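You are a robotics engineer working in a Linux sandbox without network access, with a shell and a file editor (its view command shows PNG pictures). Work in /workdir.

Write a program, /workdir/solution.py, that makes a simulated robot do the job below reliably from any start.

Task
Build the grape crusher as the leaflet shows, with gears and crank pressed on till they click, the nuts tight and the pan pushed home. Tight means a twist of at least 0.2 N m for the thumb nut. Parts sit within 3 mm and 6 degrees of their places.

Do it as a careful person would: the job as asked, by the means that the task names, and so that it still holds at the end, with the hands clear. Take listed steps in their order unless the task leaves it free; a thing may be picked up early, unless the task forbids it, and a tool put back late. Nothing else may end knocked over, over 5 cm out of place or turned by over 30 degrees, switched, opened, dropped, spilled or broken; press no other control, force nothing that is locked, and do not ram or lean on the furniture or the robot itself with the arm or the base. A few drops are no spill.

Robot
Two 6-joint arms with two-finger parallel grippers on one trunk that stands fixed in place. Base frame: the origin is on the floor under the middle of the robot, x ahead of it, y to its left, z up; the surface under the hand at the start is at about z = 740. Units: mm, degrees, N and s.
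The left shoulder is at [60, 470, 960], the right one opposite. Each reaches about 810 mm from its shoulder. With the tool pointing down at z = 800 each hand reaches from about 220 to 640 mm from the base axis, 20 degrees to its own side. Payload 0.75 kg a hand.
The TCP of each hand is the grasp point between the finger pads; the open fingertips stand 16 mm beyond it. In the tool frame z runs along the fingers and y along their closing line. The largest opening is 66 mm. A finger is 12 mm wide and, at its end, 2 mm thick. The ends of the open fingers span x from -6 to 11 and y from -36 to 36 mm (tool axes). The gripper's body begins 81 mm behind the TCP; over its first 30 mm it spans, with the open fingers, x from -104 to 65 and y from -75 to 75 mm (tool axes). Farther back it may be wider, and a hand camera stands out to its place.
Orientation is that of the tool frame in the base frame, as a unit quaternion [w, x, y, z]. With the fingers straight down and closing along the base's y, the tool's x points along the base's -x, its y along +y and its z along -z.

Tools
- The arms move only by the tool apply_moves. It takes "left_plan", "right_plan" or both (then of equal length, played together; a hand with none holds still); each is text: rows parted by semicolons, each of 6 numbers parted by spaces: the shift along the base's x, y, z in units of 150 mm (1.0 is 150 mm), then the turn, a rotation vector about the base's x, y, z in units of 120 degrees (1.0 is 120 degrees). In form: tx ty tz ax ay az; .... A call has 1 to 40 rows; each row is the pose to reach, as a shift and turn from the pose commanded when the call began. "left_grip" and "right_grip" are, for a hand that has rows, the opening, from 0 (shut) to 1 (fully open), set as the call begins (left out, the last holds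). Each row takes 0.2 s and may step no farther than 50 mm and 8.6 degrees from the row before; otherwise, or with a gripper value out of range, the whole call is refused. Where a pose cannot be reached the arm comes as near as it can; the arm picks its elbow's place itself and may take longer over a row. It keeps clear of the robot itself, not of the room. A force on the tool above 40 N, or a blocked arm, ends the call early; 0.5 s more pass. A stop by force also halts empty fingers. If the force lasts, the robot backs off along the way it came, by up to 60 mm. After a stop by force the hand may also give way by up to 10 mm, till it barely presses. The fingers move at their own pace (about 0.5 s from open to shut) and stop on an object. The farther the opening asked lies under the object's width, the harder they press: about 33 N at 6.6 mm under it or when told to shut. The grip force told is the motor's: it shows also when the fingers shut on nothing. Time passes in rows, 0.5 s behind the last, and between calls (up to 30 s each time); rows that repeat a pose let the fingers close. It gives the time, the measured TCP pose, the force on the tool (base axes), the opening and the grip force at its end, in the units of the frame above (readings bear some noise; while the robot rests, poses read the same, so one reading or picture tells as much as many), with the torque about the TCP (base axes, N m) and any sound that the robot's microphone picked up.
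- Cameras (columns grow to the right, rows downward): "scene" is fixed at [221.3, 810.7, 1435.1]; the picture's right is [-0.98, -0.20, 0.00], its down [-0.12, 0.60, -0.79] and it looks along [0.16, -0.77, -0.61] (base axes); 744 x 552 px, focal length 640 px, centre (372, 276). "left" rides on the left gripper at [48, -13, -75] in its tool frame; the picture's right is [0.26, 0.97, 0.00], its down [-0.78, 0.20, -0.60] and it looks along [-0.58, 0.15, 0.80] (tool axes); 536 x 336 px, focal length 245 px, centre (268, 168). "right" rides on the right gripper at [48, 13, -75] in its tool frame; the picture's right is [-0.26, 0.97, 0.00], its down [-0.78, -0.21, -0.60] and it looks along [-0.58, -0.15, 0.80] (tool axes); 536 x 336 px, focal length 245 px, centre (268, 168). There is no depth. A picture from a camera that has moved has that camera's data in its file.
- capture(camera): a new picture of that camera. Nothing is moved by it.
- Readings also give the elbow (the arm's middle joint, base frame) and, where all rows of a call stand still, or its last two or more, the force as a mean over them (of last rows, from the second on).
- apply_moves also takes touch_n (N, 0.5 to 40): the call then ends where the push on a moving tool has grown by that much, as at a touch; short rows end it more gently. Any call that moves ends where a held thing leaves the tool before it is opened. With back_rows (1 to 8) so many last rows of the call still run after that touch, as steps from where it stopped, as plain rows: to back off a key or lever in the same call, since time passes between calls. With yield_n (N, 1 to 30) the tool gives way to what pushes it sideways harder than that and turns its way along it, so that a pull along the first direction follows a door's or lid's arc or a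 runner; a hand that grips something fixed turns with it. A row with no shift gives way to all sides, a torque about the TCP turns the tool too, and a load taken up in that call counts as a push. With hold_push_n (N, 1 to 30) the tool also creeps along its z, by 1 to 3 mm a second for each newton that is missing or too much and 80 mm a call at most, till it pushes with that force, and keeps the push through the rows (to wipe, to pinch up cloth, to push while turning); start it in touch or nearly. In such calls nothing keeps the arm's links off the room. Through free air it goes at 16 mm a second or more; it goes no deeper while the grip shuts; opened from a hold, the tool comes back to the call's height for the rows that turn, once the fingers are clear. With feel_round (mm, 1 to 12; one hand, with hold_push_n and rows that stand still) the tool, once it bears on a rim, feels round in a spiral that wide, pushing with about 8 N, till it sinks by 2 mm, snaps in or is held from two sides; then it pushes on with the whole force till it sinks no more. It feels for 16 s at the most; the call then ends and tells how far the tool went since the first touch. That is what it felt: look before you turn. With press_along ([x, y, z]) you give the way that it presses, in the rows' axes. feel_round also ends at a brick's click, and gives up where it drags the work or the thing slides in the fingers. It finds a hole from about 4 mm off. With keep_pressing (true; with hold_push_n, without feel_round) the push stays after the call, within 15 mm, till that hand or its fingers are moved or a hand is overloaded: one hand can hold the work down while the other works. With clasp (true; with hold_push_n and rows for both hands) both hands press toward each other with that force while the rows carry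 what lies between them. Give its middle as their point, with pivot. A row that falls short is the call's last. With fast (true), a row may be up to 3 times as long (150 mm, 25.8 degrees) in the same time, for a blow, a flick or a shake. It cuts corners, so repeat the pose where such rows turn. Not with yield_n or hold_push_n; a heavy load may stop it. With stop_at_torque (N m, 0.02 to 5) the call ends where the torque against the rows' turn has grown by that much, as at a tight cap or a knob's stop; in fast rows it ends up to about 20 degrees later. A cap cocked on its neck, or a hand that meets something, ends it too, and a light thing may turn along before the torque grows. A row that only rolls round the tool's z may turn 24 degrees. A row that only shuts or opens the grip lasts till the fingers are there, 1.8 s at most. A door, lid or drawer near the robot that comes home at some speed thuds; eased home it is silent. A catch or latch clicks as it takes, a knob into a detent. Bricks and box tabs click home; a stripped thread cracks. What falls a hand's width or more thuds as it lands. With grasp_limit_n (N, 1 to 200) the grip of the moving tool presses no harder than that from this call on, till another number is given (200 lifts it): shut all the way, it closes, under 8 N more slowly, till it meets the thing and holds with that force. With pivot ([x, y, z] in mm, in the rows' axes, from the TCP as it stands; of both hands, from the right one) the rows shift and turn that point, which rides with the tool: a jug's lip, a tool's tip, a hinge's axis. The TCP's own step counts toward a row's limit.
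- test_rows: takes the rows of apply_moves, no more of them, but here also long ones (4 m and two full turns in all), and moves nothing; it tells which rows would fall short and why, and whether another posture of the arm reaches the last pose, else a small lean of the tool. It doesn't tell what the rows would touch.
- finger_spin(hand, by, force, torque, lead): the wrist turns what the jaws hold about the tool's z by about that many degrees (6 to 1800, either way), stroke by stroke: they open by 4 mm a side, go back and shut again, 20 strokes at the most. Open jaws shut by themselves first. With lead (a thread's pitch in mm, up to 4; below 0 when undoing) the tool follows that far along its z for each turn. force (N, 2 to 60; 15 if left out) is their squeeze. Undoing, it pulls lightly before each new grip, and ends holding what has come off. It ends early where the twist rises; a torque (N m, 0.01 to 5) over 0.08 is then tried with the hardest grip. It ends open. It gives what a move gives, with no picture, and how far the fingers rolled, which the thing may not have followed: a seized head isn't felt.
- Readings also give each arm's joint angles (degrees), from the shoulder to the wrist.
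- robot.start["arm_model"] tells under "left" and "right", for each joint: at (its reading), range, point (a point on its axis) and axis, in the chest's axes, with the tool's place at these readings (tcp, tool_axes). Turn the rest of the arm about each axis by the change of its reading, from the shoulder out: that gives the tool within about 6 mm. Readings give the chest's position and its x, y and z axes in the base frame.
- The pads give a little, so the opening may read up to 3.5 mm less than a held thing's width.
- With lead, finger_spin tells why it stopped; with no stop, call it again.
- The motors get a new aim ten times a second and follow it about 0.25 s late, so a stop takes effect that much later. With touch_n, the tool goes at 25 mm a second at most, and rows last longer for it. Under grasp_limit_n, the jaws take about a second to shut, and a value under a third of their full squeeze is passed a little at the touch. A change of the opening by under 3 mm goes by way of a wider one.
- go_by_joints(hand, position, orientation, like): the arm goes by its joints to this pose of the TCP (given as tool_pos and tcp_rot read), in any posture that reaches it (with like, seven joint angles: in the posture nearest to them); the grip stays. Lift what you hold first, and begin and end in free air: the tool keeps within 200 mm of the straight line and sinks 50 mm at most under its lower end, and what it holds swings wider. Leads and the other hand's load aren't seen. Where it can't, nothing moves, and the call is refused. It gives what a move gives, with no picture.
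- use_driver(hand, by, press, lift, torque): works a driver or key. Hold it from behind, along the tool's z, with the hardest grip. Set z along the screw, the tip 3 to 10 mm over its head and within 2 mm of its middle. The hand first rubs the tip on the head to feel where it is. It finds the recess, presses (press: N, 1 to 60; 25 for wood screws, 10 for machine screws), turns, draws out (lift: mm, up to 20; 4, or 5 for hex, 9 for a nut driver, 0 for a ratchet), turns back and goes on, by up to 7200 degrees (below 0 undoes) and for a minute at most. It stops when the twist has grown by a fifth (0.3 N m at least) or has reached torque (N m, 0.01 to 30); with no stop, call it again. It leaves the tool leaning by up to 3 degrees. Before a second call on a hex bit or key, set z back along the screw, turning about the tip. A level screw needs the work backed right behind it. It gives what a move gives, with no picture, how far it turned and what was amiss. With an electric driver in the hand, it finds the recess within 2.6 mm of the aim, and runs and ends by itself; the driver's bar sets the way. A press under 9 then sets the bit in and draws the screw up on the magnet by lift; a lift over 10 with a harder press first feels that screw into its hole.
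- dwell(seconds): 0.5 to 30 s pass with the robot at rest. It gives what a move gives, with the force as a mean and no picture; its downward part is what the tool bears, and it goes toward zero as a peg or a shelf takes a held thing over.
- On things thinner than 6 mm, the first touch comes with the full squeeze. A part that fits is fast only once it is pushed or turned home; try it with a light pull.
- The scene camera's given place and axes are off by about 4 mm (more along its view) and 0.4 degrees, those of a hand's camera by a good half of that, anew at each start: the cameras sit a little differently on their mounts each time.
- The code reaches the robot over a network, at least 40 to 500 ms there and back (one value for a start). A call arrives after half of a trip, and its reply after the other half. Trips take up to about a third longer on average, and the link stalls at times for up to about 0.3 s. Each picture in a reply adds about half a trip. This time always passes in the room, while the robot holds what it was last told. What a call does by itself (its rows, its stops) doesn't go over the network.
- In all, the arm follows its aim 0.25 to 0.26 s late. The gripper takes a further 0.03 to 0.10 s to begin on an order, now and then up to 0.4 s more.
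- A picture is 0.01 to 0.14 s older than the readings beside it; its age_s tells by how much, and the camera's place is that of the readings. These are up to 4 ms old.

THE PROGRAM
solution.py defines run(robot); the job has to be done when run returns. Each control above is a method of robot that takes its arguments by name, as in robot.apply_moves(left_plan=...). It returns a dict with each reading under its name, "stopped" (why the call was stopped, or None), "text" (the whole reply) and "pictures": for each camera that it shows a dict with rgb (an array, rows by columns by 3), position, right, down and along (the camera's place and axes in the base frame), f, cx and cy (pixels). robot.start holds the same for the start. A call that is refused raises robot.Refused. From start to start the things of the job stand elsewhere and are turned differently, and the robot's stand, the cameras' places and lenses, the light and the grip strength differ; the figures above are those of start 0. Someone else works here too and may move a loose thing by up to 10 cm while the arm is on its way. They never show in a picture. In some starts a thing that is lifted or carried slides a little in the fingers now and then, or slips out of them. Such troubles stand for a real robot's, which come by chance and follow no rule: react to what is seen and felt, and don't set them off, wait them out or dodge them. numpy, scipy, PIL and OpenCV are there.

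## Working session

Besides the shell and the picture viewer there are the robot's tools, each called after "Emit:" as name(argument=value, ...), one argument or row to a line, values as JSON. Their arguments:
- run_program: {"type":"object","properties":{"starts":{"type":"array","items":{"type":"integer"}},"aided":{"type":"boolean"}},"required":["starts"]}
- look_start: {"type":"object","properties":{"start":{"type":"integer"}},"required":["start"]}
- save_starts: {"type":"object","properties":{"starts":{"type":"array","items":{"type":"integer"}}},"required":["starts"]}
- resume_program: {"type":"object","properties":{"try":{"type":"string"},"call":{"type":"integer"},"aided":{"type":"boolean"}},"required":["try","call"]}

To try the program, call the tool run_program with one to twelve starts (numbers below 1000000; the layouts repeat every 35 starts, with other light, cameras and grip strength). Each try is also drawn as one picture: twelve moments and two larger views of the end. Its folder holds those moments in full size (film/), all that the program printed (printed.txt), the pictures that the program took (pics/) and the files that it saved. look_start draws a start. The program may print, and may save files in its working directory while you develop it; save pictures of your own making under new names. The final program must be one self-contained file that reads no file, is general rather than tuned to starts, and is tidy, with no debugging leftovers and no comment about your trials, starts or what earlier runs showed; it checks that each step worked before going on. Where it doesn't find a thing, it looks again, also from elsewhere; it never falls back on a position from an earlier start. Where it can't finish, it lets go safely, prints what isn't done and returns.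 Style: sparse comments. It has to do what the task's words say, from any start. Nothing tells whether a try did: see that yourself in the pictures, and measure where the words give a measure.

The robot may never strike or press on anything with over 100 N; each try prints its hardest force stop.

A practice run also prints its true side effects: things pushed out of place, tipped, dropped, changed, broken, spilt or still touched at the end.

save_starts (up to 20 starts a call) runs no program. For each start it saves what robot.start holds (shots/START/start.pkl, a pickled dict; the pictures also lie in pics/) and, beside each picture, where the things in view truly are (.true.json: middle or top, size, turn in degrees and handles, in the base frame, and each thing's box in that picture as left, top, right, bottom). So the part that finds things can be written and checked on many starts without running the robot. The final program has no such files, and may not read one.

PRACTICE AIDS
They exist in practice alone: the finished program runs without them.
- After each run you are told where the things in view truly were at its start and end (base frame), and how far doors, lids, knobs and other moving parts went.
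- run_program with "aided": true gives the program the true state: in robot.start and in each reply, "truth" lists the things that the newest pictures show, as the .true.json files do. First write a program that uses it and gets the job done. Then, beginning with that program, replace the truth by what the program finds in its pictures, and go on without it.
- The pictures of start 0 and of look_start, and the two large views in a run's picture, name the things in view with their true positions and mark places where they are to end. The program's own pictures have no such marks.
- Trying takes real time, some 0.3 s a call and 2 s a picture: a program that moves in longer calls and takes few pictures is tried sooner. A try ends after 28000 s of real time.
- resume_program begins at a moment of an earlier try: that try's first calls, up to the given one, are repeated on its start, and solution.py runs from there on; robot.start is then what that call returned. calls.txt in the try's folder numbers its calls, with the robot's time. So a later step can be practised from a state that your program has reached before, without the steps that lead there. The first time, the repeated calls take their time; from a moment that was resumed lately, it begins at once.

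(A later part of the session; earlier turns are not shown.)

```bash
cd /workdir; cat src/j_plan.py src/i_loose.py
```

```text
# ---------------------------------------------------------------- grasps, and plans that chain them

STAND_OFF = 42.0
LANDMARKS = lattice([-56, 50], [-90, -45, 0, 45, 90], [10, 60, 115])


def fan(point, closing, approach, leans, depth, width, cost=0.0):
    """Grasps that close along one line, leaning about it, with the fingertips this far beyond a point."""
    grasps = []
    for lean, y in itertools.product(leans, (closing, -closing)):
        z = rot(closing, lean) @ approach
        R = np.array([np.cross(y, z), y, z]).T
        grasps.append((pose(R, point + z * depth - R @ TIP), width, cost))
    return grasps


def grasps_of(kind):
    o = np.zeros(3)
    if kind == 'block':
        high = sum((fan([x, 0, 5 * math.sin(math.radians(a)) - 0.8], Y, -Z, [a], 0, 27.8, c) for a in range(24, 61, 6) for x, c in ((-7, 1), (-3.5, 1.6))), [])
        shallow = fan(o, X, -Z, range(42, 67, 4), -2.5, 18, 3) + fan(o, Y, -Z, range(42, 67, 4), -2, 27.8, 4)
        return (fan(o, X, -Z, range(0, 181, 6), 4.5, 18) + fan(o, Y, -Z, range(0, 181, 10), 5, 27.8, 1.0)
                + high + shallow + fan(9.5 * Y, Z, X, range(0, 360, 15), 5, 16.6, 1.5))
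    if kind == 'nut':
        return fan(2.5 * Z, Y, -Z, range(0, 181, 9), 4, 25.8)
    if kind == 'bar':
        spots = [(y * Y + 4.75 * Z, abs(y) / 50) for y in (0, 20, -20, 44, -44, 60, -60)]
        return sum((fan(p, X, -Z, range(0, 66, 6), 4.5, 14, c) + fan(p, X, Z, range(0, 61, 15), 2.3, 14, c)
                    + fan(p, Z, X, range(-60, 61, 15), 4, 8.5, c) for p, c in spots), fan([0, 21, -6.5], Y, Z, range(-60, 61, 10), 2, 19.3, 3))
    if kind.endswith('roller'):
        return sum((fan(x * X, Y, -Z, range(-50, 21, 10), 5, 39.2, abs(x) / 20) for x in (0, -12)), [])
    if kind.endswith('gear'):
        ways = o, rot(X, 15) @ Y, rot(X, 15) @ -Z
        return [(G, w, c + 2 * (1 - G[0, 2])) for G, w, c in fan(*ways, range(-90, 1, 10), 3, 45.4) + fan(*ways, range(-80, -59, 5), 0, 45.4, 1)]
    if kind == 'crank':
        grasps = fan(o, Y, -Z, range(-80, 1, 10), 5, 21.2) + fan(o, Y, -Z, range(-60, 1, 20), 1.5, 21.2, 2)
        return [(pose(rot(X, a)) @ G, w, c + (a / 70) ** 2) for a in range(-48, 49, 12) for G, w, c in grasps]
    if kind == 'pan':
        walls = (fan([-48.8, y, z], X, -Z, range(-50, 51, 10), 7, 2) for y, z in ((-24, 12), (0, 16.5), (24, 12)))
        return sum(walls, fan(-62 * X, Y, -Z, range(-70, -9, 10), 4, 16, 3.5))
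    return (fan([0, 41, 36], unit([0, 46.1, -8.9]), -unit([0, 8.9, 46.1]), range(-60, 61, 10), 7, 1.7)
            + fan([44.1, 0, 36], unit([46.1, 0, -6.2]), -unit([6.2, 0, 46.1]), range(-60, 61, 10), 7, 1.7))


def spins(kind):
    """The turns that leave a part as it is."""
    axis, step = {'nut': (Z, 15), 'pan': (Z, 360), 'crank': (Z, 360), 'short roller': (X, 6), 'long roller': (X, 6),
                  'yellow gear': (X, 30), 'red gear': (X, 30)}.get(kind, (Z, 180))
    return np.array([pose(rot(axis, a)) for a in range(0, 360, step)])


def usable(kind, G, width):
    """Whether a grasp leaves the rest of the hand clear of the part."""
    finger, body = HANDS['left']
    shape = SHAPES[kind]
    return apart(body, G, shape, np.eye(4), 9) > 8 and min(apart(finger, G @ L, shape, np.eye(4), 2) for L in jaws(width + 6)) > 1.5


class Station:
    """A pose at which a part may be taken or left; way leads out of it. A twisted grasp turns the part as it shuts."""

    def __init__(self, T, way, cost=0.0, role='table', twist=(0, 0, 0)):
        self.T, self.way, self.cost, self.role, self.twist = T, np.asarray(way, float), cost, role, np.asarray(twist, float)

    def tools(self, grasps, spins):
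        T = self.T @ spins @ grasps[:, None]
        if self.twist.any():
            tips = T[..., :3, :3] @ TIP + T[..., :3, 3]
            T[..., :3, :3] = rmat(self.twist) @ T[..., :3, :3]
            T[..., :3, 3] = tips - T[..., :3, :3] @ TIP
        return T


class Grasp:
    """The tool's pose at a station, and the pose of the part between its shut fingers."""

    def __init__(self, arm, T, width, station, part):
        self.arm, self.T, self.width, self.station, self.part = arm, T, width, station, part
        self.spare = 5 if station.role == 'goal' else 7 + 0.25 * norm(station.twist)


class Planner(Seeker):
    """Finds how to take a part and get it to a goal, setting it down or handing it over on the way if need be."""

    grasp_lists = {}

    def free_spots(self, thing, avoid=()):
        """Level places with room round them for a part, well spread."""
        size = max(thing.shape.radius * 0.75, 30)
        P = lattice(np.arange(-200, 160, 20), np.arange(-560, 500, 20), [0]) + self.frame.T[:3, 3]
        rims = np.array([self.ground(P + d) for d in ring(2, 0, min(thing.shape.radius, 62) + 6, 12)])
        P[:, 2] = rims[0] + 12
        others = [(t.shape, t.T) for t in self.things if t is not thing and t.state != 'held' and not t.kind.endswith('board')]
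        posts = [(np.vstack(t.shape.solids[1:]), t.T) for t in self.things if t.kind.endswith('board')]
        room = np.min([shape.depth(put(inv(T), P)) for shape, T in others + list(avoid)], 0)
        for V, T in posts:
            room = np.minimum(room, np.linalg.norm(put(T, V)[:, None, :2] - P[:, :2], axis=2).min(0))
        reach = np.min([np.linalg.norm(P - shoulder(h), axis=1) for h in SIDE], 0)
        room = np.minimum(room, P[:, 1] - self.wall - 70)
        keep = (np.ptp(rims, axis=0) == 0) & (room > size + 8) & (reach < 680) & (reach > 370) & (P[:, 0] - self.frame.T[0, 3] > EDGE + 25 + size)
        P, score, spots = P[keep], np.minimum(room[keep], size + 40) - 0.06 * np.linalg.norm(P[keep] - self.frame.T[:3, 3] + 130 * X, axis=1), []
        while len(P) and len(spots) < 14:
            spots.append(P[score.argmax()])
            far = np.linalg.norm(P - spots[-1], axis=1) > 55
            P, score = P[far], score[far]
        return spots

    def stopovers(self, thing, avoid=()):
        sides = enumerate(SIDES_UP[thing.kind][:{'block': 4, 'nut': 3}.get(thing.kind, 1)])
        stations = [Station(self.laid(thing.shape, rot(Z, a) @ onto(up, Z), p), 25 * Z, 1.5 * (n > 0) + norm(p - thing.T[:3, 3]) / 400)
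                    for (n, (up, period)), p in itertools.product(sides, self.free_spots(thing, avoid)) for a in range(0, period, 30 if n else 15)]
        if thing.kind == 'bar':
            stations += [Station(pose(rot(Z, a) @ rot(X, b) @ rot(Y, c), [400, 0, 1010]), 0 * Z, 1.5, 'air')
                         for a in range(0, 180, 30) for b in (-40, 0, 40, 90) for c in range(0, 360, 30)]
        return stations

    def reach_costs(self, h, T, way):
        """A quick price for tool poses, from the arm's posture and the table alone."""
        cost = np.full(T.shape[:-2], np.inf)
        body = HANDS[h][1]
        ok = (T[..., 2, 2] < 0.3) & (T[..., 2, :3] @ body.V[::3].T + T[..., 2, 3:] > TABLE + 8).all(-1)
        T = T[ok]
        back, out = T.copy(), T.copy()
        back[:, :3, 3] -= T[:, :3, 2] * STAND_OFF
        out[:, :3, 3] += way
        q = [self.cal.roughly(h, U) for U in (T, back, out)]
        swing = np.maximum(np.abs(q[1] - q[0]).max(1), np.abs(q[2] - q[0]).max(1))
        lean = 0.8 * (1 + T[:, 2, 2]) + 4 * np.minimum(T[:, 2, 0], 0) ** 2
        lean += 2 * np.maximum(1 - (q[0][:, 4] - 10) / 30, 0) ** 2 + self.distaste(h, T)
        cost[ok] = np.nan_to_num(strain(q[0]) + 0.5 * np.maximum(strain(q[1]), strain(q[2])) + (swing / 30) ** 4 + lean, nan=np.inf, posinf=np.inf)
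        return cost

    def blindness(self, h, T):
        """A price for tool poses whose camera sees little of the frame."""
        C = T @ self.cal.mount(h)
        Q = (put(self.frame.T, LANDMARKS) - C[..., None, :3, 3]) @ C[..., :3, :3]
        seen = (np.abs(Q[..., 0]) < Q[..., 2]) & (Q[..., 1] > -0.62 * Q[..., 2]) & (Q[..., 1] < 0.25 * Q[..., 2])
        return 3 * np.maximum(1 - seen.sum(-1) / 4, 0) ** 2

    def crowding(self, thing, grasp, others, least):
        """The price of how little room a grasp leaves at a station."""
        h, T, way, wide = grasp.arm.h, grasp.T, grasp.station.way, grasp.width + grasp.spare
        room, price = self.room(h, T, wide, others), 0
        if room > least and grasp.station.twist.any():
            room = min(room, self.room(h, T, wide + 4, [(thing.shape, thing.T)]) + 1)
            price = 4 * (apart_all(thing.shape, shifted(grasp.part, 3 * Z), others, 6) < -1)
        if room > least:
            near = min(self.room(h, shifted(T, -T[:3, 2] * d), wide, others) for d in (12, 26, STAND_OFF))
            room = min(room, near, *(self.room(h, shifted(T, way * share), grasp.width, others) for share in (0.5, 1)))
        if room > least and grasp.station.role == 'table':
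            room = min(room, self.gap_to(thing.shape, shifted(grasp.part, 6 * Z), others, 6) * 2 - 3)
        return price + 1.5 * (1 - room / 8) ** 2 + 1.5 * max(2.2 - room, 0) if room > least else np.inf

    def starts(self, thing, twisted):
        """Where a part is, and the twists that a grasp may have against it."""
        twists = [0 * Z]
        if twisted and thing.state == 'loose' and not thing.anchor and thing.kind in ('block', 'bar', 'nut'):
            leans = [thing.T[:3, 1] * a for a in (0, -10, 10, -20, 20)] if thing.kind == 'bar' else [0 * Z]
            twists = [rvec(rot(Z, a) @ rmat(lean)) for a in (0, -12, 12, -24, 24, -33, 33, -41, 41, -48, 48) for lean in leans]
        return [Station(thing.T, thing.way, (norm(t) / 12) ** 2, 'start', t) for t in twists]

    def plan(self, thing, goals, stopovers=(), twisted=False):
        """The cheapest chain of grasps from where a part is to a goal, as (take, leave) pairs, and its price."""
        kind, arms = thing.kind, list(self.arms.values())
        if kind not in self.grasp_lists:
            self.grasp_lists[kind] = [g for g in grasps_of(kind) if usable(kind, *g[:2])]
        classes = [(arm, *g) for arm in arms for g in self.grasp_lists[kind]]
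        holder = next((a for a in arms if a.held is thing), None)
        if holder:
            classes.append((holder, inv(holder.hold), holder.span, 0.0))
        starts = self.starts(thing, twisted)
        stations, S = starts + list(goals) + list(stopovers), spins(kind)
        G, widths, hands = np.array([c[1] for c in classes]), np.array([c[2] for c in classes]), np.array([c[0].h for c in classes])
        table = np.empty((len(stations), len(classes), len(S)), np.float32)
        for (m, station), h in itertools.product(enumerate(stations), SIDE):
            T = station.tools(G[hands == h], S)
            table[m, hands == h] = self.reach_costs(h, T, station.way) + station.cost / 2
            table[m, hands == h] += 30 * (norm(station.twist) > 30) * (widths[hands == h, None] > 19)
            if station.role == 'goal':
                table[m, hands == h] += self.blindness(h, at(*station.way) @ T)
        table += np.array([c[3] for c in classes])[:, None] / 2
        if holder:
            table[0], table[0, -1] = np.inf, 0
            table[1:1 + len(goals), -1] += 10 * holder.worn
        air = np.array([s.role == 'air' for s in stations])
        others, checked = self.around(thing), {(0, len(classes) - 1, 0)} if holder else set()
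        costs, other_hand = table.min(2), hands[:, None] != np.array(list(SIDE))
        for _ in range(4000):
            chain, price = cheapest(costs, len(starts), len(starts) + len(goals), air, other_hand, len(classes) - 1 if holder else None)
            if not chain:
                break
            steps, sound = [], True
            for m, k in chain:
                n = int(table[m, k].argmin())
                T = stations[m].tools(G[k:k + 1], S[n:n + 1])[0, 0]
                steps.append(Grasp(classes[k][0], T, classes[k][2], stations[m], T @ inv(G[k])))
                if sound and (m, k, n) not in checked:
                    checked.add((m, k, n))
                    extra = self.crowding(thing, steps[-1], others, -1 if holder and k == len(classes) - 1 else 0.7)
                    table[m, k, n] += extra
                    costs[m, k], sound = table[m, k].min(), extra < 0.25
            for i in range(1, len(steps) - 1, 2):
                give, take = steps[i:i + 2]
                if sound and give.station.role == 'air' and not self.can_pass(give, take):
                    costs[chain[i + 1]], sound = np.inf, False
            if sound:
                return list(zip(steps[::2], steps[1::2])), price
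        return None, np.inf

    def best_plan(self, thing, goals, avoid=()):
        legs, price = self.plan(thing, goals)
        if price > 5:
            legs, price = self.plan(thing, goals, (), True)
        if price > 7.5:
            legs, price = self.plan(thing, goals, self.stopovers(thing, avoid), True)
        return legs, price

    def can_pass(self, give, take):
        giver = self.hand_parts(give.arm.h, give.T, give.width + 12)
        return (norm(give.T[:3, 3] - take.T[:3, 3]) > 38 and angle(give.T[:3, 2], take.T[:3, 2]) > 70
                and min(self.room(take.arm.h, shifted(take.T, -take.T[:3, 2] * d), take.width + 14, giver, 14) for d in (0, STAND_OFF)) > 12)


def cheapest(costs, starts, first, air, other_hand, held):
    """The best chain of (station, grasp), by up to four grasps. The stations are starts, goals and, from first on, stopovers.

    In the air a part can only pass from one hand to the other."""
    values, moves = [costs[starts:first].min(0)], []
    for _ in range(3 if len(costs) > first else 0):
        onward = costs[first:] + values[-1]
        if held is not None:
            onward[:, held] = np.inf
        by_hand = np.stack([np.where(air[first:, None] & ~other_hand[:, j], np.inf, onward) for j in (0, 1)])
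        then, rest = by_hand.argmin(2), by_hand.min(2)
        mine = other_hand[:, 0].astype(int)
        total = costs[first:] + rest[mine].T + 3.0
        via = total.argmin(0)
        moves.append((first + via, then[mine, via]))
        values.append(total.min(0))
    totals = costs[:starts].min(0) + np.array(values)
    legs, k = np.unravel_index(totals.argmin(), totals.shape)
    price, chain = float(totals[legs, k]), [(costs[:starts, k].argmin(), k)]
    if not np.isfinite(price):
        return None, price
    for via, then in moves[:legs][::-1]:
        chain += [(via[k], k), (via[k], then[k])]
        k = then[k]
    return chain + [(starts + costs[starts:first, k].argmin(), k)], price


# ---------------------------------------------------------------- the loose parts

ROLLERS, GEARS = ('short roller', 'long roller'), ('yellow gear', 'red gear')
COUNT = {**dict.fromkeys(SHAPES, 1), 'bar': 2, 'nut': 4, 'block': 4}
ALIKE = [(k,) for k in SHAPES if k not in ('nut', 'block')] + [('nut', 'block')]
NEAR = {**dict.fromkeys(SHAPES, 190), 'hopper': 270, 'pan': 240, 'bar': 225, 'nut': 150, 'block': 150}
SIDES_UP = {'hopper': [(Z, 180)], 'pan': [(Z, 360)], 'bar': [(Z, 180), (-Z, 180), (X, 360)],
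            'block': [(Z, 180), (-Z, 180), (X, 360), (Y, 360)], 'nut': [(Z, 1), (-Z, 1), (X, 360), (unit([-5, 0, 6.4]), 360)],
            'crank': [(unit([-9, 0, 1]), 360), (unit([0, 25, 1]), 360), (unit([0, -25, 1]), 360)],
            **dict.fromkeys(ROLLERS, [(Z, 360)]), **dict.fromkeys(GEARS, [(-X, 30), (unit([0, 0.268, 1]), 360)])}
OUTLINE = {**dict.fromkeys(SHAPES, 400), 'hopper': 1000, 'pan': 650, 'bar': 820, 'block': 190, 'nut': 140, 'crank': 260}
FOOT = {'hopper': ((57, 90), 30), 'pan': ((50, 45), 30), 'bar': ((7, 88), 14), 'nut': ((11, 11), 18), 'crank': ((16, 16), 30),
        **dict.fromkeys(ROLLERS, ((40, 20), 20)), **dict.fromkeys(GEARS, ((17, 17), 24))}
ENDS = {'pan': Shape([box(-73.6, -51, -8, 8, -7, 7)], 2), **{k: Shape(SHAPES[k].solids[2:], 2) for k in ROLLERS}}


def ramp(v, a, b):
    return np.clip((v - a) / (b - a), 0, 1)


def likeness(kind, light, blue, purple):
    """How much a colour is like that of a kind of part."""
    if kind in ('nut', 'yellow gear'):
        return ramp(purple, -0.1, -0.35)
    if kind == 'red gear':
        return ramp(purple, 0.7, 1.1)
    if kind == 'block':
        return ramp(blue, 0.1, 0.3) * ramp(light, -0.9, -0.5)
    if kind == 'bar':
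        return ramp(blue, 0.05, 0.25) * ramp(light, -0.3, -0.7)
    return ramp(blue, 0.08, 0.25)


def odd_turns(kind, R):
    """How a part may be turned that leans on something; a bar rolls about its length."""
    if kind == 'bar':
        return [rot(Z, a) @ R @ rot(Y, b) for a in (-2, 0, 2) for b in range(0, 360, 12)]
    n = 220 if kind == 'nut' else 110
    z, a = 1 - (2 * np.arange(n) + 1) / n, np.arange(n) * 2.39996
    ups = np.c_[np.sqrt(1 - z * z) * np.cos(a), np.sqrt(1 - z * z) * np.sin(a), z]
    return [onto(X if kind in GEARS else Z, up) @ rot(Z, a) for up in ups for a in range(0, {'block': 180, 'crank': 360}.get(kind, 1), 20)]


class Seeker(Finder):
    """Finds the loose parts and how they lie."""

    def laid(self, shape, R, place):
        """The pose of a shape let down on what is under a place."""
        T = pose(R, np.r_[place[:2], 0] - R @ shape.mid)
        P = put(T, shape.dots)
        return shifted(T, Z * (self.ground(P) - P[:, 2]).max())

    def merit(self, kind, fit):
        """How well a fit's edges and colours agree with its views."""
        inside, outside = [[0]], [[0]]
        for sight in fit.sights:
            view = sight.view
            if len(sight.i) > 8:
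                mask = view.cover([(sight.shape, fit.T)]).astype(np.uint8)
                like = likeness(kind, *self.tints(view))
                inside.append(like[(mask > 0) & view.free])
                outside.append(like[(cv2.dilate(mask, disc(5)) > cv2.dilate(mask, disc(1))) & view.free])
        usual = sum(OUTLINE[kind] * s.view.f / norm(s.view.eye - fit.T[:3, 3]) * s.share for s in fit.sights) + 20
        fit.colour = np.concatenate(inside).mean() - np.concatenate(outside).mean()
        P = put(fit.T, SHAPES[kind].dots)
        afloat = abs((P[:, 2] - self.ground(P)).min())
        return (fit.support - 0.4) * math.sqrt(fit.size / usual) + 0.3 * fit.colour - 0.015 * np.clip(afloat - 2, 0, 8)

    def headed(self, fit, others):
        """The fit or the one turned end for end, whichever has the handle or the shaft's tip in sight; its clue tells how clearly."""
        shape, views = SHAPES[fit.kind], [s.view for s in fit.sights]
        turned = Fit(shape, views, fit.T @ pose(rot(Z, 180)), spread(1, 1), others=others)
        turned.kind, turned.merit = fit.kind, self.merit(fit.kind, turned)
        clues = [[Sight(v, ENDS[fit.kind], T, others + [(shape, T)]) for v in views] for T in (fit.T, turned.T)]
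        clue = sum(sign * s.share * (s.terms(T, 1.4)[2] - 0.45) for sign, T, sights in zip((1, -1), (fit.T, turned.T), clues) for s in sights)
        fit = fit if clue > 0 else turned
        fit.clue = abs(clue)
        return fit

    def lying(self, kind, views, place, others, reach=9, yaws=None, keep=6, thorough=True):
        """Fits a part that lies near a place; yaws is a footprint's heading, if that is known."""
        shape, guesses = SHAPES[kind], []
        for up, period in SIDES_UP[kind]:
            headings = np.arange(0, period, 15 if shape.radius < 30 else 6)
            if yaws is not None:
                headings = [yaws + a + b for a in range(0, period, 180) for b in (-3, 0, 3)]
            guesses += [self.laid(shape, rot(Z, a) @ onto(up, Z), place) for a in headings]
        fit = self.best(kind, views, guesses, reach, others, keep)
        level = np.ptp(self.ground(fit.T[:3, 3] + ring(2, 0, shape.radius + 4))) == 0
        if thorough and (shape.radius < 45 or kind == 'bar') and fit.support > 0.35 and (fit.support < 0.7 or not level):
            other = self.best(kind, views, [self.laid(shape, R, fit.T[:3, 3]) for R in odd_turns(kind, fit.T[:3, :3])], 9, others, 16)
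            fit = other if other.merit > fit.merit + 0.02 else fit
        return self.headed(fit, others) if kind in ENDS else fit

    def best(self, kind, views, guesses, reach, others, keep):
        shape = SHAPES[kind]
        scale = np.mean([v.f / norm(v.eye - guesses[0][:3, 3]) for v in views])
        blur = 3 if shape.radius > 30 else 2 if scale > 1.2 else 1
        steps = np.arange(-reach, reach + 0.1, reach / math.ceil(reach * scale / blur / 1.3))
        guesses = rank(shape, views, guesses, lattice(steps, steps, [-6, -3, 0, 3]), blur, others)[:keep]
        sigmas = (5, 4, 3, 2.4, 2, 1.4, 1, 0.8, 0.8) if blur == 3 else (2.4, 2, 1.4, 1.4, 1, 1, 0.8, 0.8, 0.8)
        fits = [Fit(shape, views, T, spread([5, 4, 5] if kind == 'bar' else 10, 4, T[:3, :3]), sigmas, others) for T in guesses]
        for fit in fits:
            fit.kind, fit.merit, fit.clue = kind, self.merit(kind, fit), 1
        return max(fits, key=lambda f: f.merit)

    def spot(self, kinds, views, count):
        """The likeliest parts of some kinds in some views, among what no known thing explains."""
        def paint(view):
            like = np.max([likeness(k, *self.tints(view)) for k in kinds], 0)
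            return like if len(kinds) == 1 else 0.6 * like + 0.5 * cv2.GaussianBlur(view.edge_power()[0], (0, 0), 1.5)

        def cloth(view):
            _, blue, purple = self.tints(view)
            return (blue > 0.6) | (purple < -0.25)

        kind, others, z = kinds[0], self.around(), self.ground(np.dstack([GRID, GRID[..., 0]])) + 10
        hidden = [(t.shape, t.T) for t in self.things if t.state != 'held' and not t.kind.endswith('board')]
        votes = self.mosaic(views, z, hidden, paint) * (GRID[..., 0] > self.frame.T[0, 3] + EDGE) * (GRID[..., 1] > self.wall)
        if len(kinds) > 1:
            patches = cv2.morphologyEx((self.mosaic(views, z, hidden, cloth) > 0.35).astype(np.uint8), cv2.MORPH_CLOSE, disc(7))
            votes *= 1 - 0.8 * cv2.dilate(cv2.erode(patches, disc(8)), disc(18))
        half, rim = FOOT[kind]
        yaws, fits = [0] if half[0] == half[1] else range(0, 180, 3 if kind == 'bar' else 10), []
        for score, T in footprints(votes, np.array(half), yaws, rim, count):
            T = self.laid(SHAPES[kind], T[:3, :3], T[:3, 3])
            clear = {v: Sight(v, SHAPES[kind], T, others).share * (v.eye[2] - TABLE) / norm(v.eye - T[:3, 3]) ** 2 for v in views}
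            good = [v for v in sorted(views, key=lambda v: -clear[v])[:3] if clear[v] > 0.4 * max(clear.values())]
            if score > 0.12 and good:
                reach, yaw = 7 if kind == 'nut' else 30 if kind == 'pan' else 24, rvec(T[:3, :3])[2] if kind == 'bar' else None
                fit = max((self.lying(k, good, put(T, SHAPES[kind].mid), others, reach, yaw, 4, False) for k in kinds), key=lambda f: f.merit)
                fits.append((fit.merit + 0.4 * score, fit))
        return [fit for _, fit in sorted(fits, key=lambda f: -f[0])]

    def inspect(self, kinds, T, thing=None):
        """Takes two close looks at a place and fits the part that lies there, if one does."""
        shape, views = SHAPES[kinds[0]], []
        middle = put(T, shape.mid)
        for _ in range(2):
            views.append(self.look_at(middle, NEAR[kinds[0]], None, views, [thing], 60, min(shape.radius, 45)))
        self.refresh(*views)
        reach = 12 if shape.radius < 30 else 36 if 'bar' in kinds else 24
        fit = max((self.lying(k, views, middle, self.around(thing), reach) for k in kinds), key=lambda f: f.merit)
        if (fit.merit < 0.5 or fit.clue < 0.25) and fit.support > 0.5:
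            views.append(self.look_at(put(fit.T, shape.mid), NEAR[kinds[0]], None, views, [thing], 45, min(shape.radius, 45)))
            fit = max((self.lying(k, views, put(fit.T, shape.mid), self.around(thing), reach) for k in kinds), key=lambda f: f.merit)
        return fit if fit.merit > (0.3 if fit.kind == 'bar' else 0.42) and fit.support > 0.55 else None

    def missing(self, kinds):
        return [k for k in kinds for _ in range(COUNT[k] - sum(t.kind == k for t in self.things))]

    def gather(self, views):
        """Adds the missing parts that these views show; a doubtful one gets a closer look."""
        def known(fit):
            return any(t.kind in COUNT and norm(t.T[:3, 3] - fit.T[:3, 3]) < 16 for t in self.things if t.state != 'held')

        for kinds in ALIKE:
            for fit in self.spot(kinds, views, 2 * len(self.missing(kinds)) + 4) if self.missing(kinds) else ():
                if self.missing(kinds) and fit.merit > 0.1 and not known(fit):
                    if fit.merit < 0.5 or fit.kind not in self.missing(kinds):
                        fit = self.inspect(kinds, fit.T)
                    if fit and fit.kind in self.missing(kinds) and not known(fit):
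                        self.add(fit.kind, SHAPES[fit.kind], fit.T, None, 'loose')

    def recover(self, place):
        """Looks for missing parts round a place, then all over the table."""
        place, views = np.r_[place[:2], TABLE + 10], []
        for attempt in range(5):
            if not self.missing(COUNT):
                return
            if attempt < 3:
                views.append(self.look_at(place, 330, None, views, (), 68, 70))
            self.gather(views if attempt < 3 else self.survey([]))
        if self.missing(COUNT):
            raise Trouble('not found: ' + ', '.join(self.missing(COUNT)))

    def take_stock(self):
        self.begin()
        self.gather(self.views)
        for _ in range(2):
            if self.missing(COUNT):
                self.gather(self.survey([]))
        self.leaflet.put_at(self.leaflet.T)
        self.stocked, self.views = True, []
```

```bash
cd /workdir; cat src/f_arm.py; cat src/g_room.py
```

```text
# ---------------------------------------------------------------- moving an arm

class Link:
    """The robot's controls and its latest readings."""

    def __init__(self, robot):
        self.robot, self.last, self.arms, self.clicks = robot, robot.start, {}, 0

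    def call(self, name, **options):
        reply = getattr(self.robot, name)(**options)
        self.clicks += sum('click' in line or 'snap' in line for line in reply['text'].splitlines() if line.startswith('heard'))
        if 'left_tool_pos' in reply:
            self.last = reply
            for arm in self.arms.values():
                arm.read()
        return reply


class Arm:
    """One arm. Each joint rests within a band of friction round its command; the bands are learnt as it moves."""

    def __init__(self, link, h, cal):
        self.link, self.h, self.cal = link, h, cal
        self.held, self.inside, self.bound, self.worn = None, None, None, False
        self.read()
        self.aim, self.opening = self.q.copy(), 66.0
        self.lags = np.c_[np.zeros(6), [0, 1.8, 0.9, 0.2, 0.3, 0], np.ones(6)]
        self.vague = np.tile(np.diag([0.15, 0.4, 0.15]) ** 2, (6, 1, 1))
        self.dice = np.random.default_rng(0)

    def read(self):
        r, h = self.link.last, self.h
        w, x, y, z = r[h + '_tcp_rot']
        T = pose(Rotation.from_quat([x, y, z, w]).as_matrix(), r[h + '_tool_pos'])
        q = np.delete(np.array(r[h + '_joint angles'], float), 2)
        weight = np.repeat([1 / 0.04, 1 / 0.12], 3)
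        J = jacobian(h, q) * weight[:, None]
        self.q = q + np.linalg.solve(J.T @ J + np.eye(6) / 0.08 ** 2, J.T @ (gap(T, fk(h, q)) * weight))
        self.force, self.torque = np.array(r[h + '_force']), np.array(r[h + '_wrist_torque'])
        self.width = r[h + '_gripper_width']

    @property
    def T(self):
        return self.cal.tool(self.h, self.q)

    def joints(self, T):
        return self.cal.joints(self.h, T)

    def terms(self, q, way):
        lever = leverage(self.h, q)
        band = [0.35, 0.1, 0.15, 0.13, 0.13, 0.2] + np.abs(lever) * [0, 1, 0.4, 0, 0, 0]
        return np.c_[np.ones(6), lever, -band * way]

    def band(self, q):
        """The middle and the half width of the band, as reading minus command."""
        parts = self.terms(q, -1) * self.lags
        return parts[:, 0] + parts[:, 1], np.maximum(parts[:, 2], 0.02)

    def unsure(self, by):
        self.vague[:, 0, 0] = np.minimum(self.vague[:, 0, 0] + np.square(by), np.maximum(self.vague[:, 0, 0], max(np.max(by), 0.2) ** 2))

    def set_posture(self, q):
        """Goes to these joint commands, whatever the command is now; or a little higher, if that is refused."""
        for up in (0, 15, 40, 90):
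            T = within_reach(self.h, shifted(fk(self.h, q), up * Z)) if up else fk(self.h, q)
            x, y, z, w = Rotation.from_matrix(T[:3, :3]).as_quat().tolist()
            try:
                self.link.call('go_by_joints', hand=self.h, position=T[:3, 3].tolist(), orientation=[w, x, y, z], like=np.insert(q, 2, 0).tolist())
            except self.link.robot.Refused:
                continue
            self.aim = ik(self.h, T) if up else q.copy()
            return
        self.aim = self.q.copy()

    def send(self, aims, grip=None, free=True, **options):
        """Plays joint commands as rows; returns why it stopped early, or None."""
        before = self.q
        if grip is not None:
            options[self.h + '_grip'], self.opening = float(np.clip(grip / 66, 0, 1)), grip
        rest = list(aims)
        while rest:
            start = fk(self.h, self.aim)
            rows = np.array(list(itertools.takewhile(lambda d: norm(d[:3]) < 160, (gap(fk(self.h, q), start) for q in rest[:40]))))
            options[self.h + '_plan'] = '; '.join(' '.join('%.6f' % v for v in np.r_[d[3:] / 150, d[:3] / 120]) for d in rows)
            reply = self.link.call('apply_moves', **options)
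            self.aim, rest = rest[len(rows) - 1].copy(), rest[len(rows):]
            self.unsure(0.04 + 0.001 * min(norm(rows[-1, 3:]), 100) + (norm(rows[-1, :3]) > 1e-4) * np.array([0.05, 0.08, 0.15, 0.2, 0.2, 0.2]))
            if reply['stopped']:
                self.aim = self.q.copy()
                self.unsure(0.8)
                return reply['stopped']
            if 'out of reach' in reply['text']:
                self.set_posture(self.q)
                return 'out of reach'
        if free:
            self.learn(before, aims)
        return None

    def learn(self, before, aims):
        """Corrects the bands by where the joints came to rest."""
        middle, half = self.band(self.q)
        q, way, last = before, np.zeros(6), aims[-1]
        for aim in aims:
            new = np.clip(q, aim + middle - half, aim + middle + half)
            dragged = np.abs(new - q) > 0.01
            q, way, last = new, np.where(dragged, np.sign(new - q), way), np.where(dragged, aim, last)
        went = self.q - before
        moving = np.abs(went) > 0.11
        way = np.where((way == 0) & moving, np.sign(went), way)
        for j, f in enumerate(self.terms(self.q, way)):
            surprise = self.q[j] - last[j] - f @ self.lags[j]
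            if way[j] and (moving[j] or surprise * way[j] < 0):
                gain = self.vague[j] @ f / (f @ self.vague[j] @ f + 0.1 ** 2)
                self.lags[j] += gain * surprise
                self.vague[j] -= np.outer(gain, f @ self.vague[j])

    def rows(self, marks, step):
        """Cuts a path through joint commands into rows of at most step mm."""
        out, last = [], self.aim
        for q in marks:
            size = np.abs(q - last).max()
            probe = [fk(self.h, last + (q - last) * t) for t in np.linspace(0, 1, 2 + int(size / 15))]
            gaps = np.array([gap(a, b) for a, b in zip(probe[1:], probe)]) * (len(probe) - 1)
            turn, shift = np.linalg.norm(gaps.reshape(-1, 2, 3), axis=2).max(0)
            n = max(1, math.ceil(max(shift / step, turn / 8, size / 14)))
            out += [last + (q - last) * (i + 1) / n for i in range(n)]
            last = q
        return out

    def follow(self, path, step=45.0, force=0 * Z, first=(), **options):
        """Moves the joints through the path, each command leading its joint across the band and by a force to push with."""
        last, marks = self.q, list(first)
        for n, q in enumerate(path):
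            way, size = np.clip((q - last) / 0.05, -1, 1), np.abs(q - last).max()
            shares = ([0.4 / size] if n == 0 and size > 1 else []) + [1 - d / size for d in (2.5, 0.6) if n == len(path) - 1 and size > 2 * d]
            for share in shares + [1]:
                via = last + (q - last) * share
                middle, half = self.band(via)
                marks.append(via - middle + half * way + self.lead(via, force))
            last = q
        return self.send(self.rows(marks, step), **options)

    def line(self, T, pace=10.0, start=None):
        """The joints along the straight way to T."""
        start = self.T if start is None else start
        d = gap(T, start)
        n = max(1, math.ceil(max(norm(d[3:]) / pace, norm(d[:3]) / (pace / 2))))
        path = [self.joints(moved(start, d * i / n)) for i in range(n + 1)]
        if np.abs(np.diff(path, axis=0)).max() > 60:
            raise Trouble('the wrist would have to flip')
        return path[1:]

    def shift(self, to, point=(0, 0, 0), along=Z, pace=3.0, start=None, **options):
        """Brings a point of the tool straight to a place by rows without a turn, which the arm follows best.

        Each row is the one that misses least over draws of the bands; a miss along one way counts less."""
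        q = self.q if start is None else start
        first = self.cal.tool(self.h, q)
        origin, command, aim, aims = put(first, point), fk(self.h, self.aim), self.aim, []
        draws = self.lags + np.einsum('jab,njb->nja', np.linalg.cholesky(self.vague), self.dice.normal(size=(16, 6, 3)))
        low, high = ((self.terms(q, way) * draws).sum(2) for way in (1, -1))
        low, high, Q = np.minimum(low, q - aim + 0.03), np.maximum(high, q - aim - 0.03), np.tile(q, (16, 1))
        W = np.diag([0.3] * 3 + [1.0] * 3)
        W[3:, 3:] -= 0.65 * np.outer(along, along)
        n = max(1, math.ceil(norm(to - origin) / pace))
        for i in range(n):
            T, J, K = self.cal.tool(self.h, q), jacobian(self.h, q), np.linalg.inv(jacobian(self.h, aim))[:, 3:]
            J[3:] += np.cross(J[:3].T, T[:3, :3] @ point).T * math.pi / 180
            need = np.r_[gap(first, T)[:3], origin + (to - origin) * (i + 1) / n - put(T, point)]
            best = need[3:]
            for size in (9, 4, 1.5, 0.6, 0.2):
                U = best + self.dice.normal(size=(300, 3)) * size * (np.arange(300) > 0)[:, None]
                A = (aim + U @ K.T)[:, None]
                miss = ((np.clip(Q, A + low, A + high) - q) @ J.T - need) @ W
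                best = U[((miss ** 2).sum(2).mean(1) + 0.0005 * ((U - need[3:]) ** 2).sum(1)).argmin()]
            m = max(1, math.ceil(norm(best) / (pace + 2)))
            aims += [ik(self.h, shifted(command, best * (k + 1) / m)) for k in range(m)]
            command, aim = shifted(command, best), aims[-1]
            if not np.isfinite(aim).all():
                raise Trouble('a pose is out of reach')
            Q = np.clip(Q, aim + low, aim + high)
            q = Q.mean(0)
        self.meant = q
        return self.send(aims, **options)

    def settle(self, T, point, within, along, tries, askew=1.3):
        """Corrects in small steps till a point of the tool is where the pose T has it, less exactly along one way."""
        for n in range(tries):
            miss, turned = put(T, point) - put(self.T, point), n == 0 and norm(gap(T, self.T)[:3]) > askew
            if norm(miss - 0.7 * along * (miss @ along)) < within and not turned:
                return
            if self.follow([self.joints(T)]) if turned else self.shift(put(T, point), point, along):
                return

    def slide(self, T, point, way, within=0.7, reach=8.0):
        """Moves along a way to a pose, most gently at first, till the tool is there or is held up; returns what is left."""
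        def left():
            return (put(T, point) - put(self.T, point)) @ way

        start = left()
        for _ in range(2):
            if left() > max(start - 4, within):
                self.shift(put(T, point) - way * max(start - 6, 0), point, way, free=False)
        if left() > start - 4:
            return left()
        before = np.inf
        while within < left() < before - 1.2:
            before = left()
            if self.follow(self.line(shifted(T, way * min(reach - before, 2.5))), 10, free=False):
                break
        return left()

    def rub(self, T, fast, slow, force):
        """Bears on with a force while the tool swings quickly along one offset from a pose and slowly along another."""
        path = [self.joints(shifted(T, fast * math.sin(4 * t) + slow * math.sin(t))) for t in np.linspace(0, 2 * math.pi, 33)[1:]]
        self.follow(path, 12, force, free=False)

    def lead(self, q, force, point=TIP):
        """How far the commands must be ahead of the joints for a point of the tool to push with a force."""
        T, axes, points = chain(self.h, q)
        return np.cross(axes, put(T, point) - points) @ force / 1000 / STIFFNESS

    def push(self, force, point, way, rest=3, **options):
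        """Leans with a force on what a point of the tool touches, ready to follow it along a way."""
        middle, half = self.band(self.q)
        rate = np.linalg.solve(jacobian(self.h, self.q), np.r_[0, 0, 0, way])
        aim = self.q - middle + half * np.clip(rate / 0.02, -1, 1) + self.lead(self.q, force, point)
        return self.send(self.rows([aim], 10) + [aim] * rest, free=False, **options)

    def relax(self, grip=None):
        return self.send(self.rows([self.q - self.band(self.q)[0]], 20), grip, free=False)

    def grip(self, width, rows=1, **options):
        return self.send([self.aim] * rows, grip=width, free=False, **options)


# ---------------------------------------------------------------- the work place

def hand_shapes(h):
    blade = FINGER.solids[0].copy()
    blade[:4] = [(x, y, 16) for x in (9.5, -4) for y in (0, 2)]
    body = [box(-18, 18, -75, 75, -98, -73), box(-36, 26, -28, 28, -130, -79), box(-36, 36, -36, 36, -235, -125),
            prism([(-104, -88), (-62, -100), (-20, -115), (-20, -140), (-108, -122)], 1, -23, 23),
            put(nominal_mount(h), box(-9, 9, -9, 9, -19, -1))]
    return Shape([blade] + FINGER.solids[1:], 3), Shape(body, 7)


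HANDS = {h: hand_shapes(h) for h in SIDE}
TRUNK = Shape([box(-300, 195, -610, 610, 740, 858)] + [cyl(2, shoulder(h) * [1, 1, 0], r, 840, z, 12) for h in SIDE for r, z in ((115, 860), (88, 1030))], 60)
WALL, EDGE = -645.0, -250.0  # the room's wall and the table's near edge, from the frame
PARKED = np.array([-12, -42, 130, 0, 85, 0.0])
ON_BOARDS = {'short roller': ('roller board', at(0, 0, 36)), 'long roller': ('roller board', at(0, -70, 36)),
             'yellow gear': ('roller board', at(42.5, -136.1, 55.3)), 'red gear': ('roller board', at(42.5, -200.1, 55.3)),
             'crank': ('hopper board', at(12.6, 0, 80.5))}


class Thing:
    """Something on the table; its pose is kept relative to a fixture if it has an anchor."""

    def __init__(self, cal, kind, shape, local, anchor=None, state='fixed'):
        self.cal, self.kind, self.shape, self.local, self.anchor, self.state = cal, kind, shape, local, anchor, state
        self.way, self.sure, self.failures = 25 * Z, False, 0

    @property
    def T(self):
        return self.cal.fixture(self.anchor) @ self.local if self.anchor else self.local

    def put_at(self, T, anchor=None):
        self.anchor, self.local = anchor, inv(self.cal.fixture(anchor)) @ T if anchor else T


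def leaning(azimuth, tilt, roll):
    """The tool's axes when it points down, tilted toward an azimuth."""
    return rot(rot(Z, azimuth) @ -Y, tilt) @ rot(Z, azimuth + roll) @ DOWN


class Bench:
    """What stands where, and how the hands get about and look."""

    def __init__(self, robot):
        self.link, self.cal, self.things, self.wall = Link(robot), Calibration(), [], -600.0
        self.frame, self.views, self.models, self.wood = None, [], {}, {}
        self.lost_at, self.stocked, self.bumped, self.shunned = np.array([450, 0, TABLE]), False, False, []
        self.arms = self.link.arms = {h: Arm(self.link, h, self.cal) for h in SIDE}

    def add(self, kind, shape, local, anchor=None, state='fixed'):
        self.things.append(Thing(self.cal, kind, shape, local, anchor, state))
        return self.things[-1]

    def around(self, *skip):
        return [(t.shape, t.T) for t in self.things if t.state != 'held' and t not in skip]

    def ground(self, P):
        """The height of the table or the board under each point."""
        z = np.full(np.shape(P)[:-1], TABLE)
        for t in self.things:
            if t.kind.endswith('board'):
                Q = put(inv(t.T), P)[..., :2]
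                z[((Q > t.shape.low[:2]) & (Q < t.shape.high[:2])).all(-1)] = TABLE + 10.5
        return z

    def gap_to(self, shape, T, others, enough, floor=TABLE):
        low = put(T, shape.V).min(0)
        enough = min(enough, low[2] - floor, low[1] - self.wall)
        return apart_all(shape, T, others + [(TRUNK, np.eye(4))] * bool(low[0] < 240), enough)

    def room(self, h, T, width, others, enough=8.0):
        """The free space round a hand; its body needs more of it than its fingers."""
        finger, body = HANDS[h]
        enough = self.gap_to(body, T, others, enough + 4) - 4
        for L in jaws(width):
            enough = self.gap_to(finger, T @ L, others, enough, TABLE - 2)
        return enough

    def hand_parts(self, h, T, width):
        finger, body = HANDS[h]
        return [(body, T)] + [(finger, T @ L) for L in jaws(width)]

    def park(self, arm):
        arm.bound = None
        if np.abs(arm.q - PARKED).max() > 8:
            self.route(arm, PARKED)

    def travel(self, arm, goal, opening=None):
        """Parks the other arm, then goes to a pose."""
        self.park(self.other(arm))
        arm.bound = goal
        self.route(arm, arm.joints(goal), opening)

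    def distaste(self, h, T):
        """A price for tool poses like those that have led to trouble."""
        price = np.zeros(T.shape[:-2])
        for U in (U for hand, U in self.shunned if hand == h):
            turn = 3 - (T[..., :3, :3] * U[:3, :3]).sum((-2, -1))
            price += 3 * np.exp(-turn / 0.04) * (np.linalg.norm(T[..., :3, 3] - U[:3, 3], axis=-1) < 75)
        return price

    def other(self, arm):
        return next(a for a in self.arms.values() if a is not arm)

    def in_way_of(self, arm):
        """The other hand and what it holds."""
        mate = self.other(arm)
        return self.hand_parts(mate.h, mate.T, mate.width) + ([(mate.held.shape, mate.T @ mate.hold)] if mate.held else [])

    def route(self, arm, goal, opening=None):
        """Goes to joint angles by a way that is clear of everything known."""
        def room(q):
            T = self.cal.tool(arm.h, q)
            free = self.room(arm.h, T, max(arm.width, opening or 0), others, 41 if self.bumped else 16) if chain(arm.h, q)[2][2, 1] > self.wall + 50 else -99
            return T[:3, 3], self.gap_to(arm.held.shape, T @ arm.hold, others, free) if arm.held else free

        def lifts(q):
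            T, found = self.cal.tool(arm.h, q), [[]]
            home, back = unit((shoulder(arm.h) - T[:3, 3]) * [1, 1, 0]), -T[:3, 2]
            for d in (60 * back, 50 * Z, 60 * Z + 50 * back, 120 * Z, 130 * Z + 50 * back, 210 * Z + 40 * back, 30 * Z - 45 * X, 90 * Z - 50 * X,
                      100 * Z + 60 * home, 80 * Z + 70 * Y):
                via = self.cal.roughly(arm.h, shifted(T, d))
                if np.isfinite(strain(via)) and np.abs(via - q).max() < 70:
                    found.append([via])
            return found

        def clear(a, b, wanted, slope):
            key = id(a), id(b), wanted
            if key not in known:
                n = 2 + int(np.abs(b - a).max() / 2.5)
                rooms = (room(a + (b - a) * (k + 1) / n) for k in sorted(range(n), key=lambda k: (k + 1) % 4))
                known[key] = all(free >= min(wanted, *(r - 1.5 + slope * norm(p - end) for end, r in ends)) for p, free in rooms)
            return known[key]

        others, known = self.around() + self.in_way_of(arm), {}
        ends, (waist, *_, roll) = [room(arm.q), room(goal)], (arm.q + goal) / 2
        high, *inward = np.array([[w, -25, 95, 0, 80, r] for w, r in ((waist, roll), (30, arm.q[5]), (30, goal[5]))])
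        routes = [[arm.q] + a + middle + b + [goal] for a, b, middle in itertools.product(lifts(arm.q), lifts(goal), ([], [high], inward))]
        routes.sort(key=lambda r: np.abs(np.diff(r, axis=0) * [1, 1, 1, 0.5, 0.5, 0.3]).max(1).sum() + 3 * len(r))
        for wanted, slope, step in [(40, 0.4, 25)] * self.bumped + [(15, 0.2, 30 if arm.held else 45), (12, 0.06, 20), (7, 0.02, 15), (1, 0, 10)]:
            for marks in routes:
                legs = list(zip(marks, marks[1:]))
                if all(clear(a, b, wanted, slope) for a, b in legs[-1:] + legs[:-1]):
                    stop = arm.follow(marks[1:], step, grip=opening)
                    if stop:
                        self.bumped |= 'force' in stop or 'blocked' in stop
                        raise Trouble('the %s arm was stopped on its way: %s' % (arm.h, stop))
                    return
        raise Trouble('the %s arm finds no free way' % arm.h)

    # ------------------------------------------------------------ looking

    def view_of(self, arm, picture):
        view = View(picture)
        view.hand, view.q, view.T = arm.h, arm.q.copy(), self.cal.camera(arm.h, arm.q)
        view.set_fingers(arm.T, arm.width)
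        return view

    def snap(self, arm, calibrate=True):
        view = self.view_of(arm, self.link.call('capture', camera=arm.h)['pictures'][arm.h])
        if calibrate and not arm.held:
            self.calibrate(view)
        return view

    def refresh(self, *views):
        for view in views:
            view.place(self.cal.camera(view.hand, view.q))

    def calibrate(self, view, names=tuple(FIXTURES)):
        """Fits the fixtures that a view shows, and learns from them."""
        taken = False
        for thing in self.things:
            if thing.kind in names:
                self.refresh(view)
                T, doubt = self.cal.expect(view, thing.kind)
                others = self.around(thing)
                sight = Sight(view, thing.shape, T, others)
                if len(sight.i) > 40 and sight.lines(T)[3].sum() > 250:
                    slack = spread(0.12, 0.3) if thing.kind == 'frame' else spread(0.4, 1.5)
                    fit = locate(view, thing.shape, T, doubt, others, slack)
                    if not (fit.support > 0.6 and fit.strain < 30) and self.stocked and fit.size > 900:
                        wide = locate(view, thing.shape, T, doubt + spread([0, 0, 3], [15, 15, 0]), others, slack)
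                        if wide.support > max(0.72, fit.support + 0.1 * (fit.strain < 30)) and wide.strain < 20:
                            self.cal.loosen(thing.kind, 15, 3)
                            fit = wide
                    if fit.support > 0.6 and fit.strain < 30:
                        self.cal.add(view, thing.kind, fit)
                        taken = True
        self.refresh(view)
        return taken

    def viewpoints(self, h, point, distance):
        """Tool poses that show a point over the fingertips, with their joints and what they cost."""
        x, y, _ = point - shoulder(h)
        outward = math.degrees(math.atan2(y, x))
        R = [leaning(outward + a, tilt, roll) for tilt in (0, 18, 34, 50) for a in ((-70, -35, 0, 35, 70) if tilt else (0,))
             for roll in range(-135, 181, 45)]
        spot = self.cal.mount(h)[:3, 3] + unit([-0.29, -0.06 * SIDE[h], 1]) * distance
        T = np.array([pose(r, point - r @ spot) for r in R])
        q = self.cal.roughly(h, T)
        return T, q, strain(q) + self.distaste(h, T) + np.abs((q - self.arms[h].q) * [1, 1, 1, 0.6, 0.6, 0.5]).max(1) / 90

    def look_at(self, point, distance, arms=None, unlike=(), skip=(), slope=55, size=12):
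        """Takes a picture of a point, from another side than the views that it shall be unlike."""
        others, options = self.around(*skip), []
        rim = point + np.array([[0, 0, 0], [1, 0, 0], [-1, 0, 0], [0, 1, 0], [0, -1, 0]]) * size
        for arm, farther in itertools.product(arms or self.arms.values(), range(4)):
            for T, q, cost in zip(*self.viewpoints(arm.h, point, distance + 55 * farther)):
                if np.isfinite(cost):
                    eye = put(T, self.cal.mount(arm.h)[:3, 3])
                    cost += 1.5 * farther + ((angle(point - eye, -Z) - 90 + slope) / 25) ** 2
                    cost += sum(3 * max(1 - angle(point - eye, point - v.eye) / 40, 0) for v in unlike)
                    options.append((cost, arm, T, eye))
        best = None
        for cost, arm, T, eye in sorted(options, key=lambda o: o[0]):
            if best and cost > best[0]:
                break
            if self.room(arm.h, T, 66, self.around(), 20) > 14:
                cost += 6 * np.any([shape.hides(put(inv(U), eye), put(inv(U), rim)) for shape, U in others] or [[False]], 0).mean()
                if not best or cost < best[0]:
                    best = cost, arm, T
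        if not best:
            raise Trouble('no hand can look at a place')
        _, arm, T = best
        self.travel(arm, T, None if arm.held else 66)
        return self.snap(arm)
```

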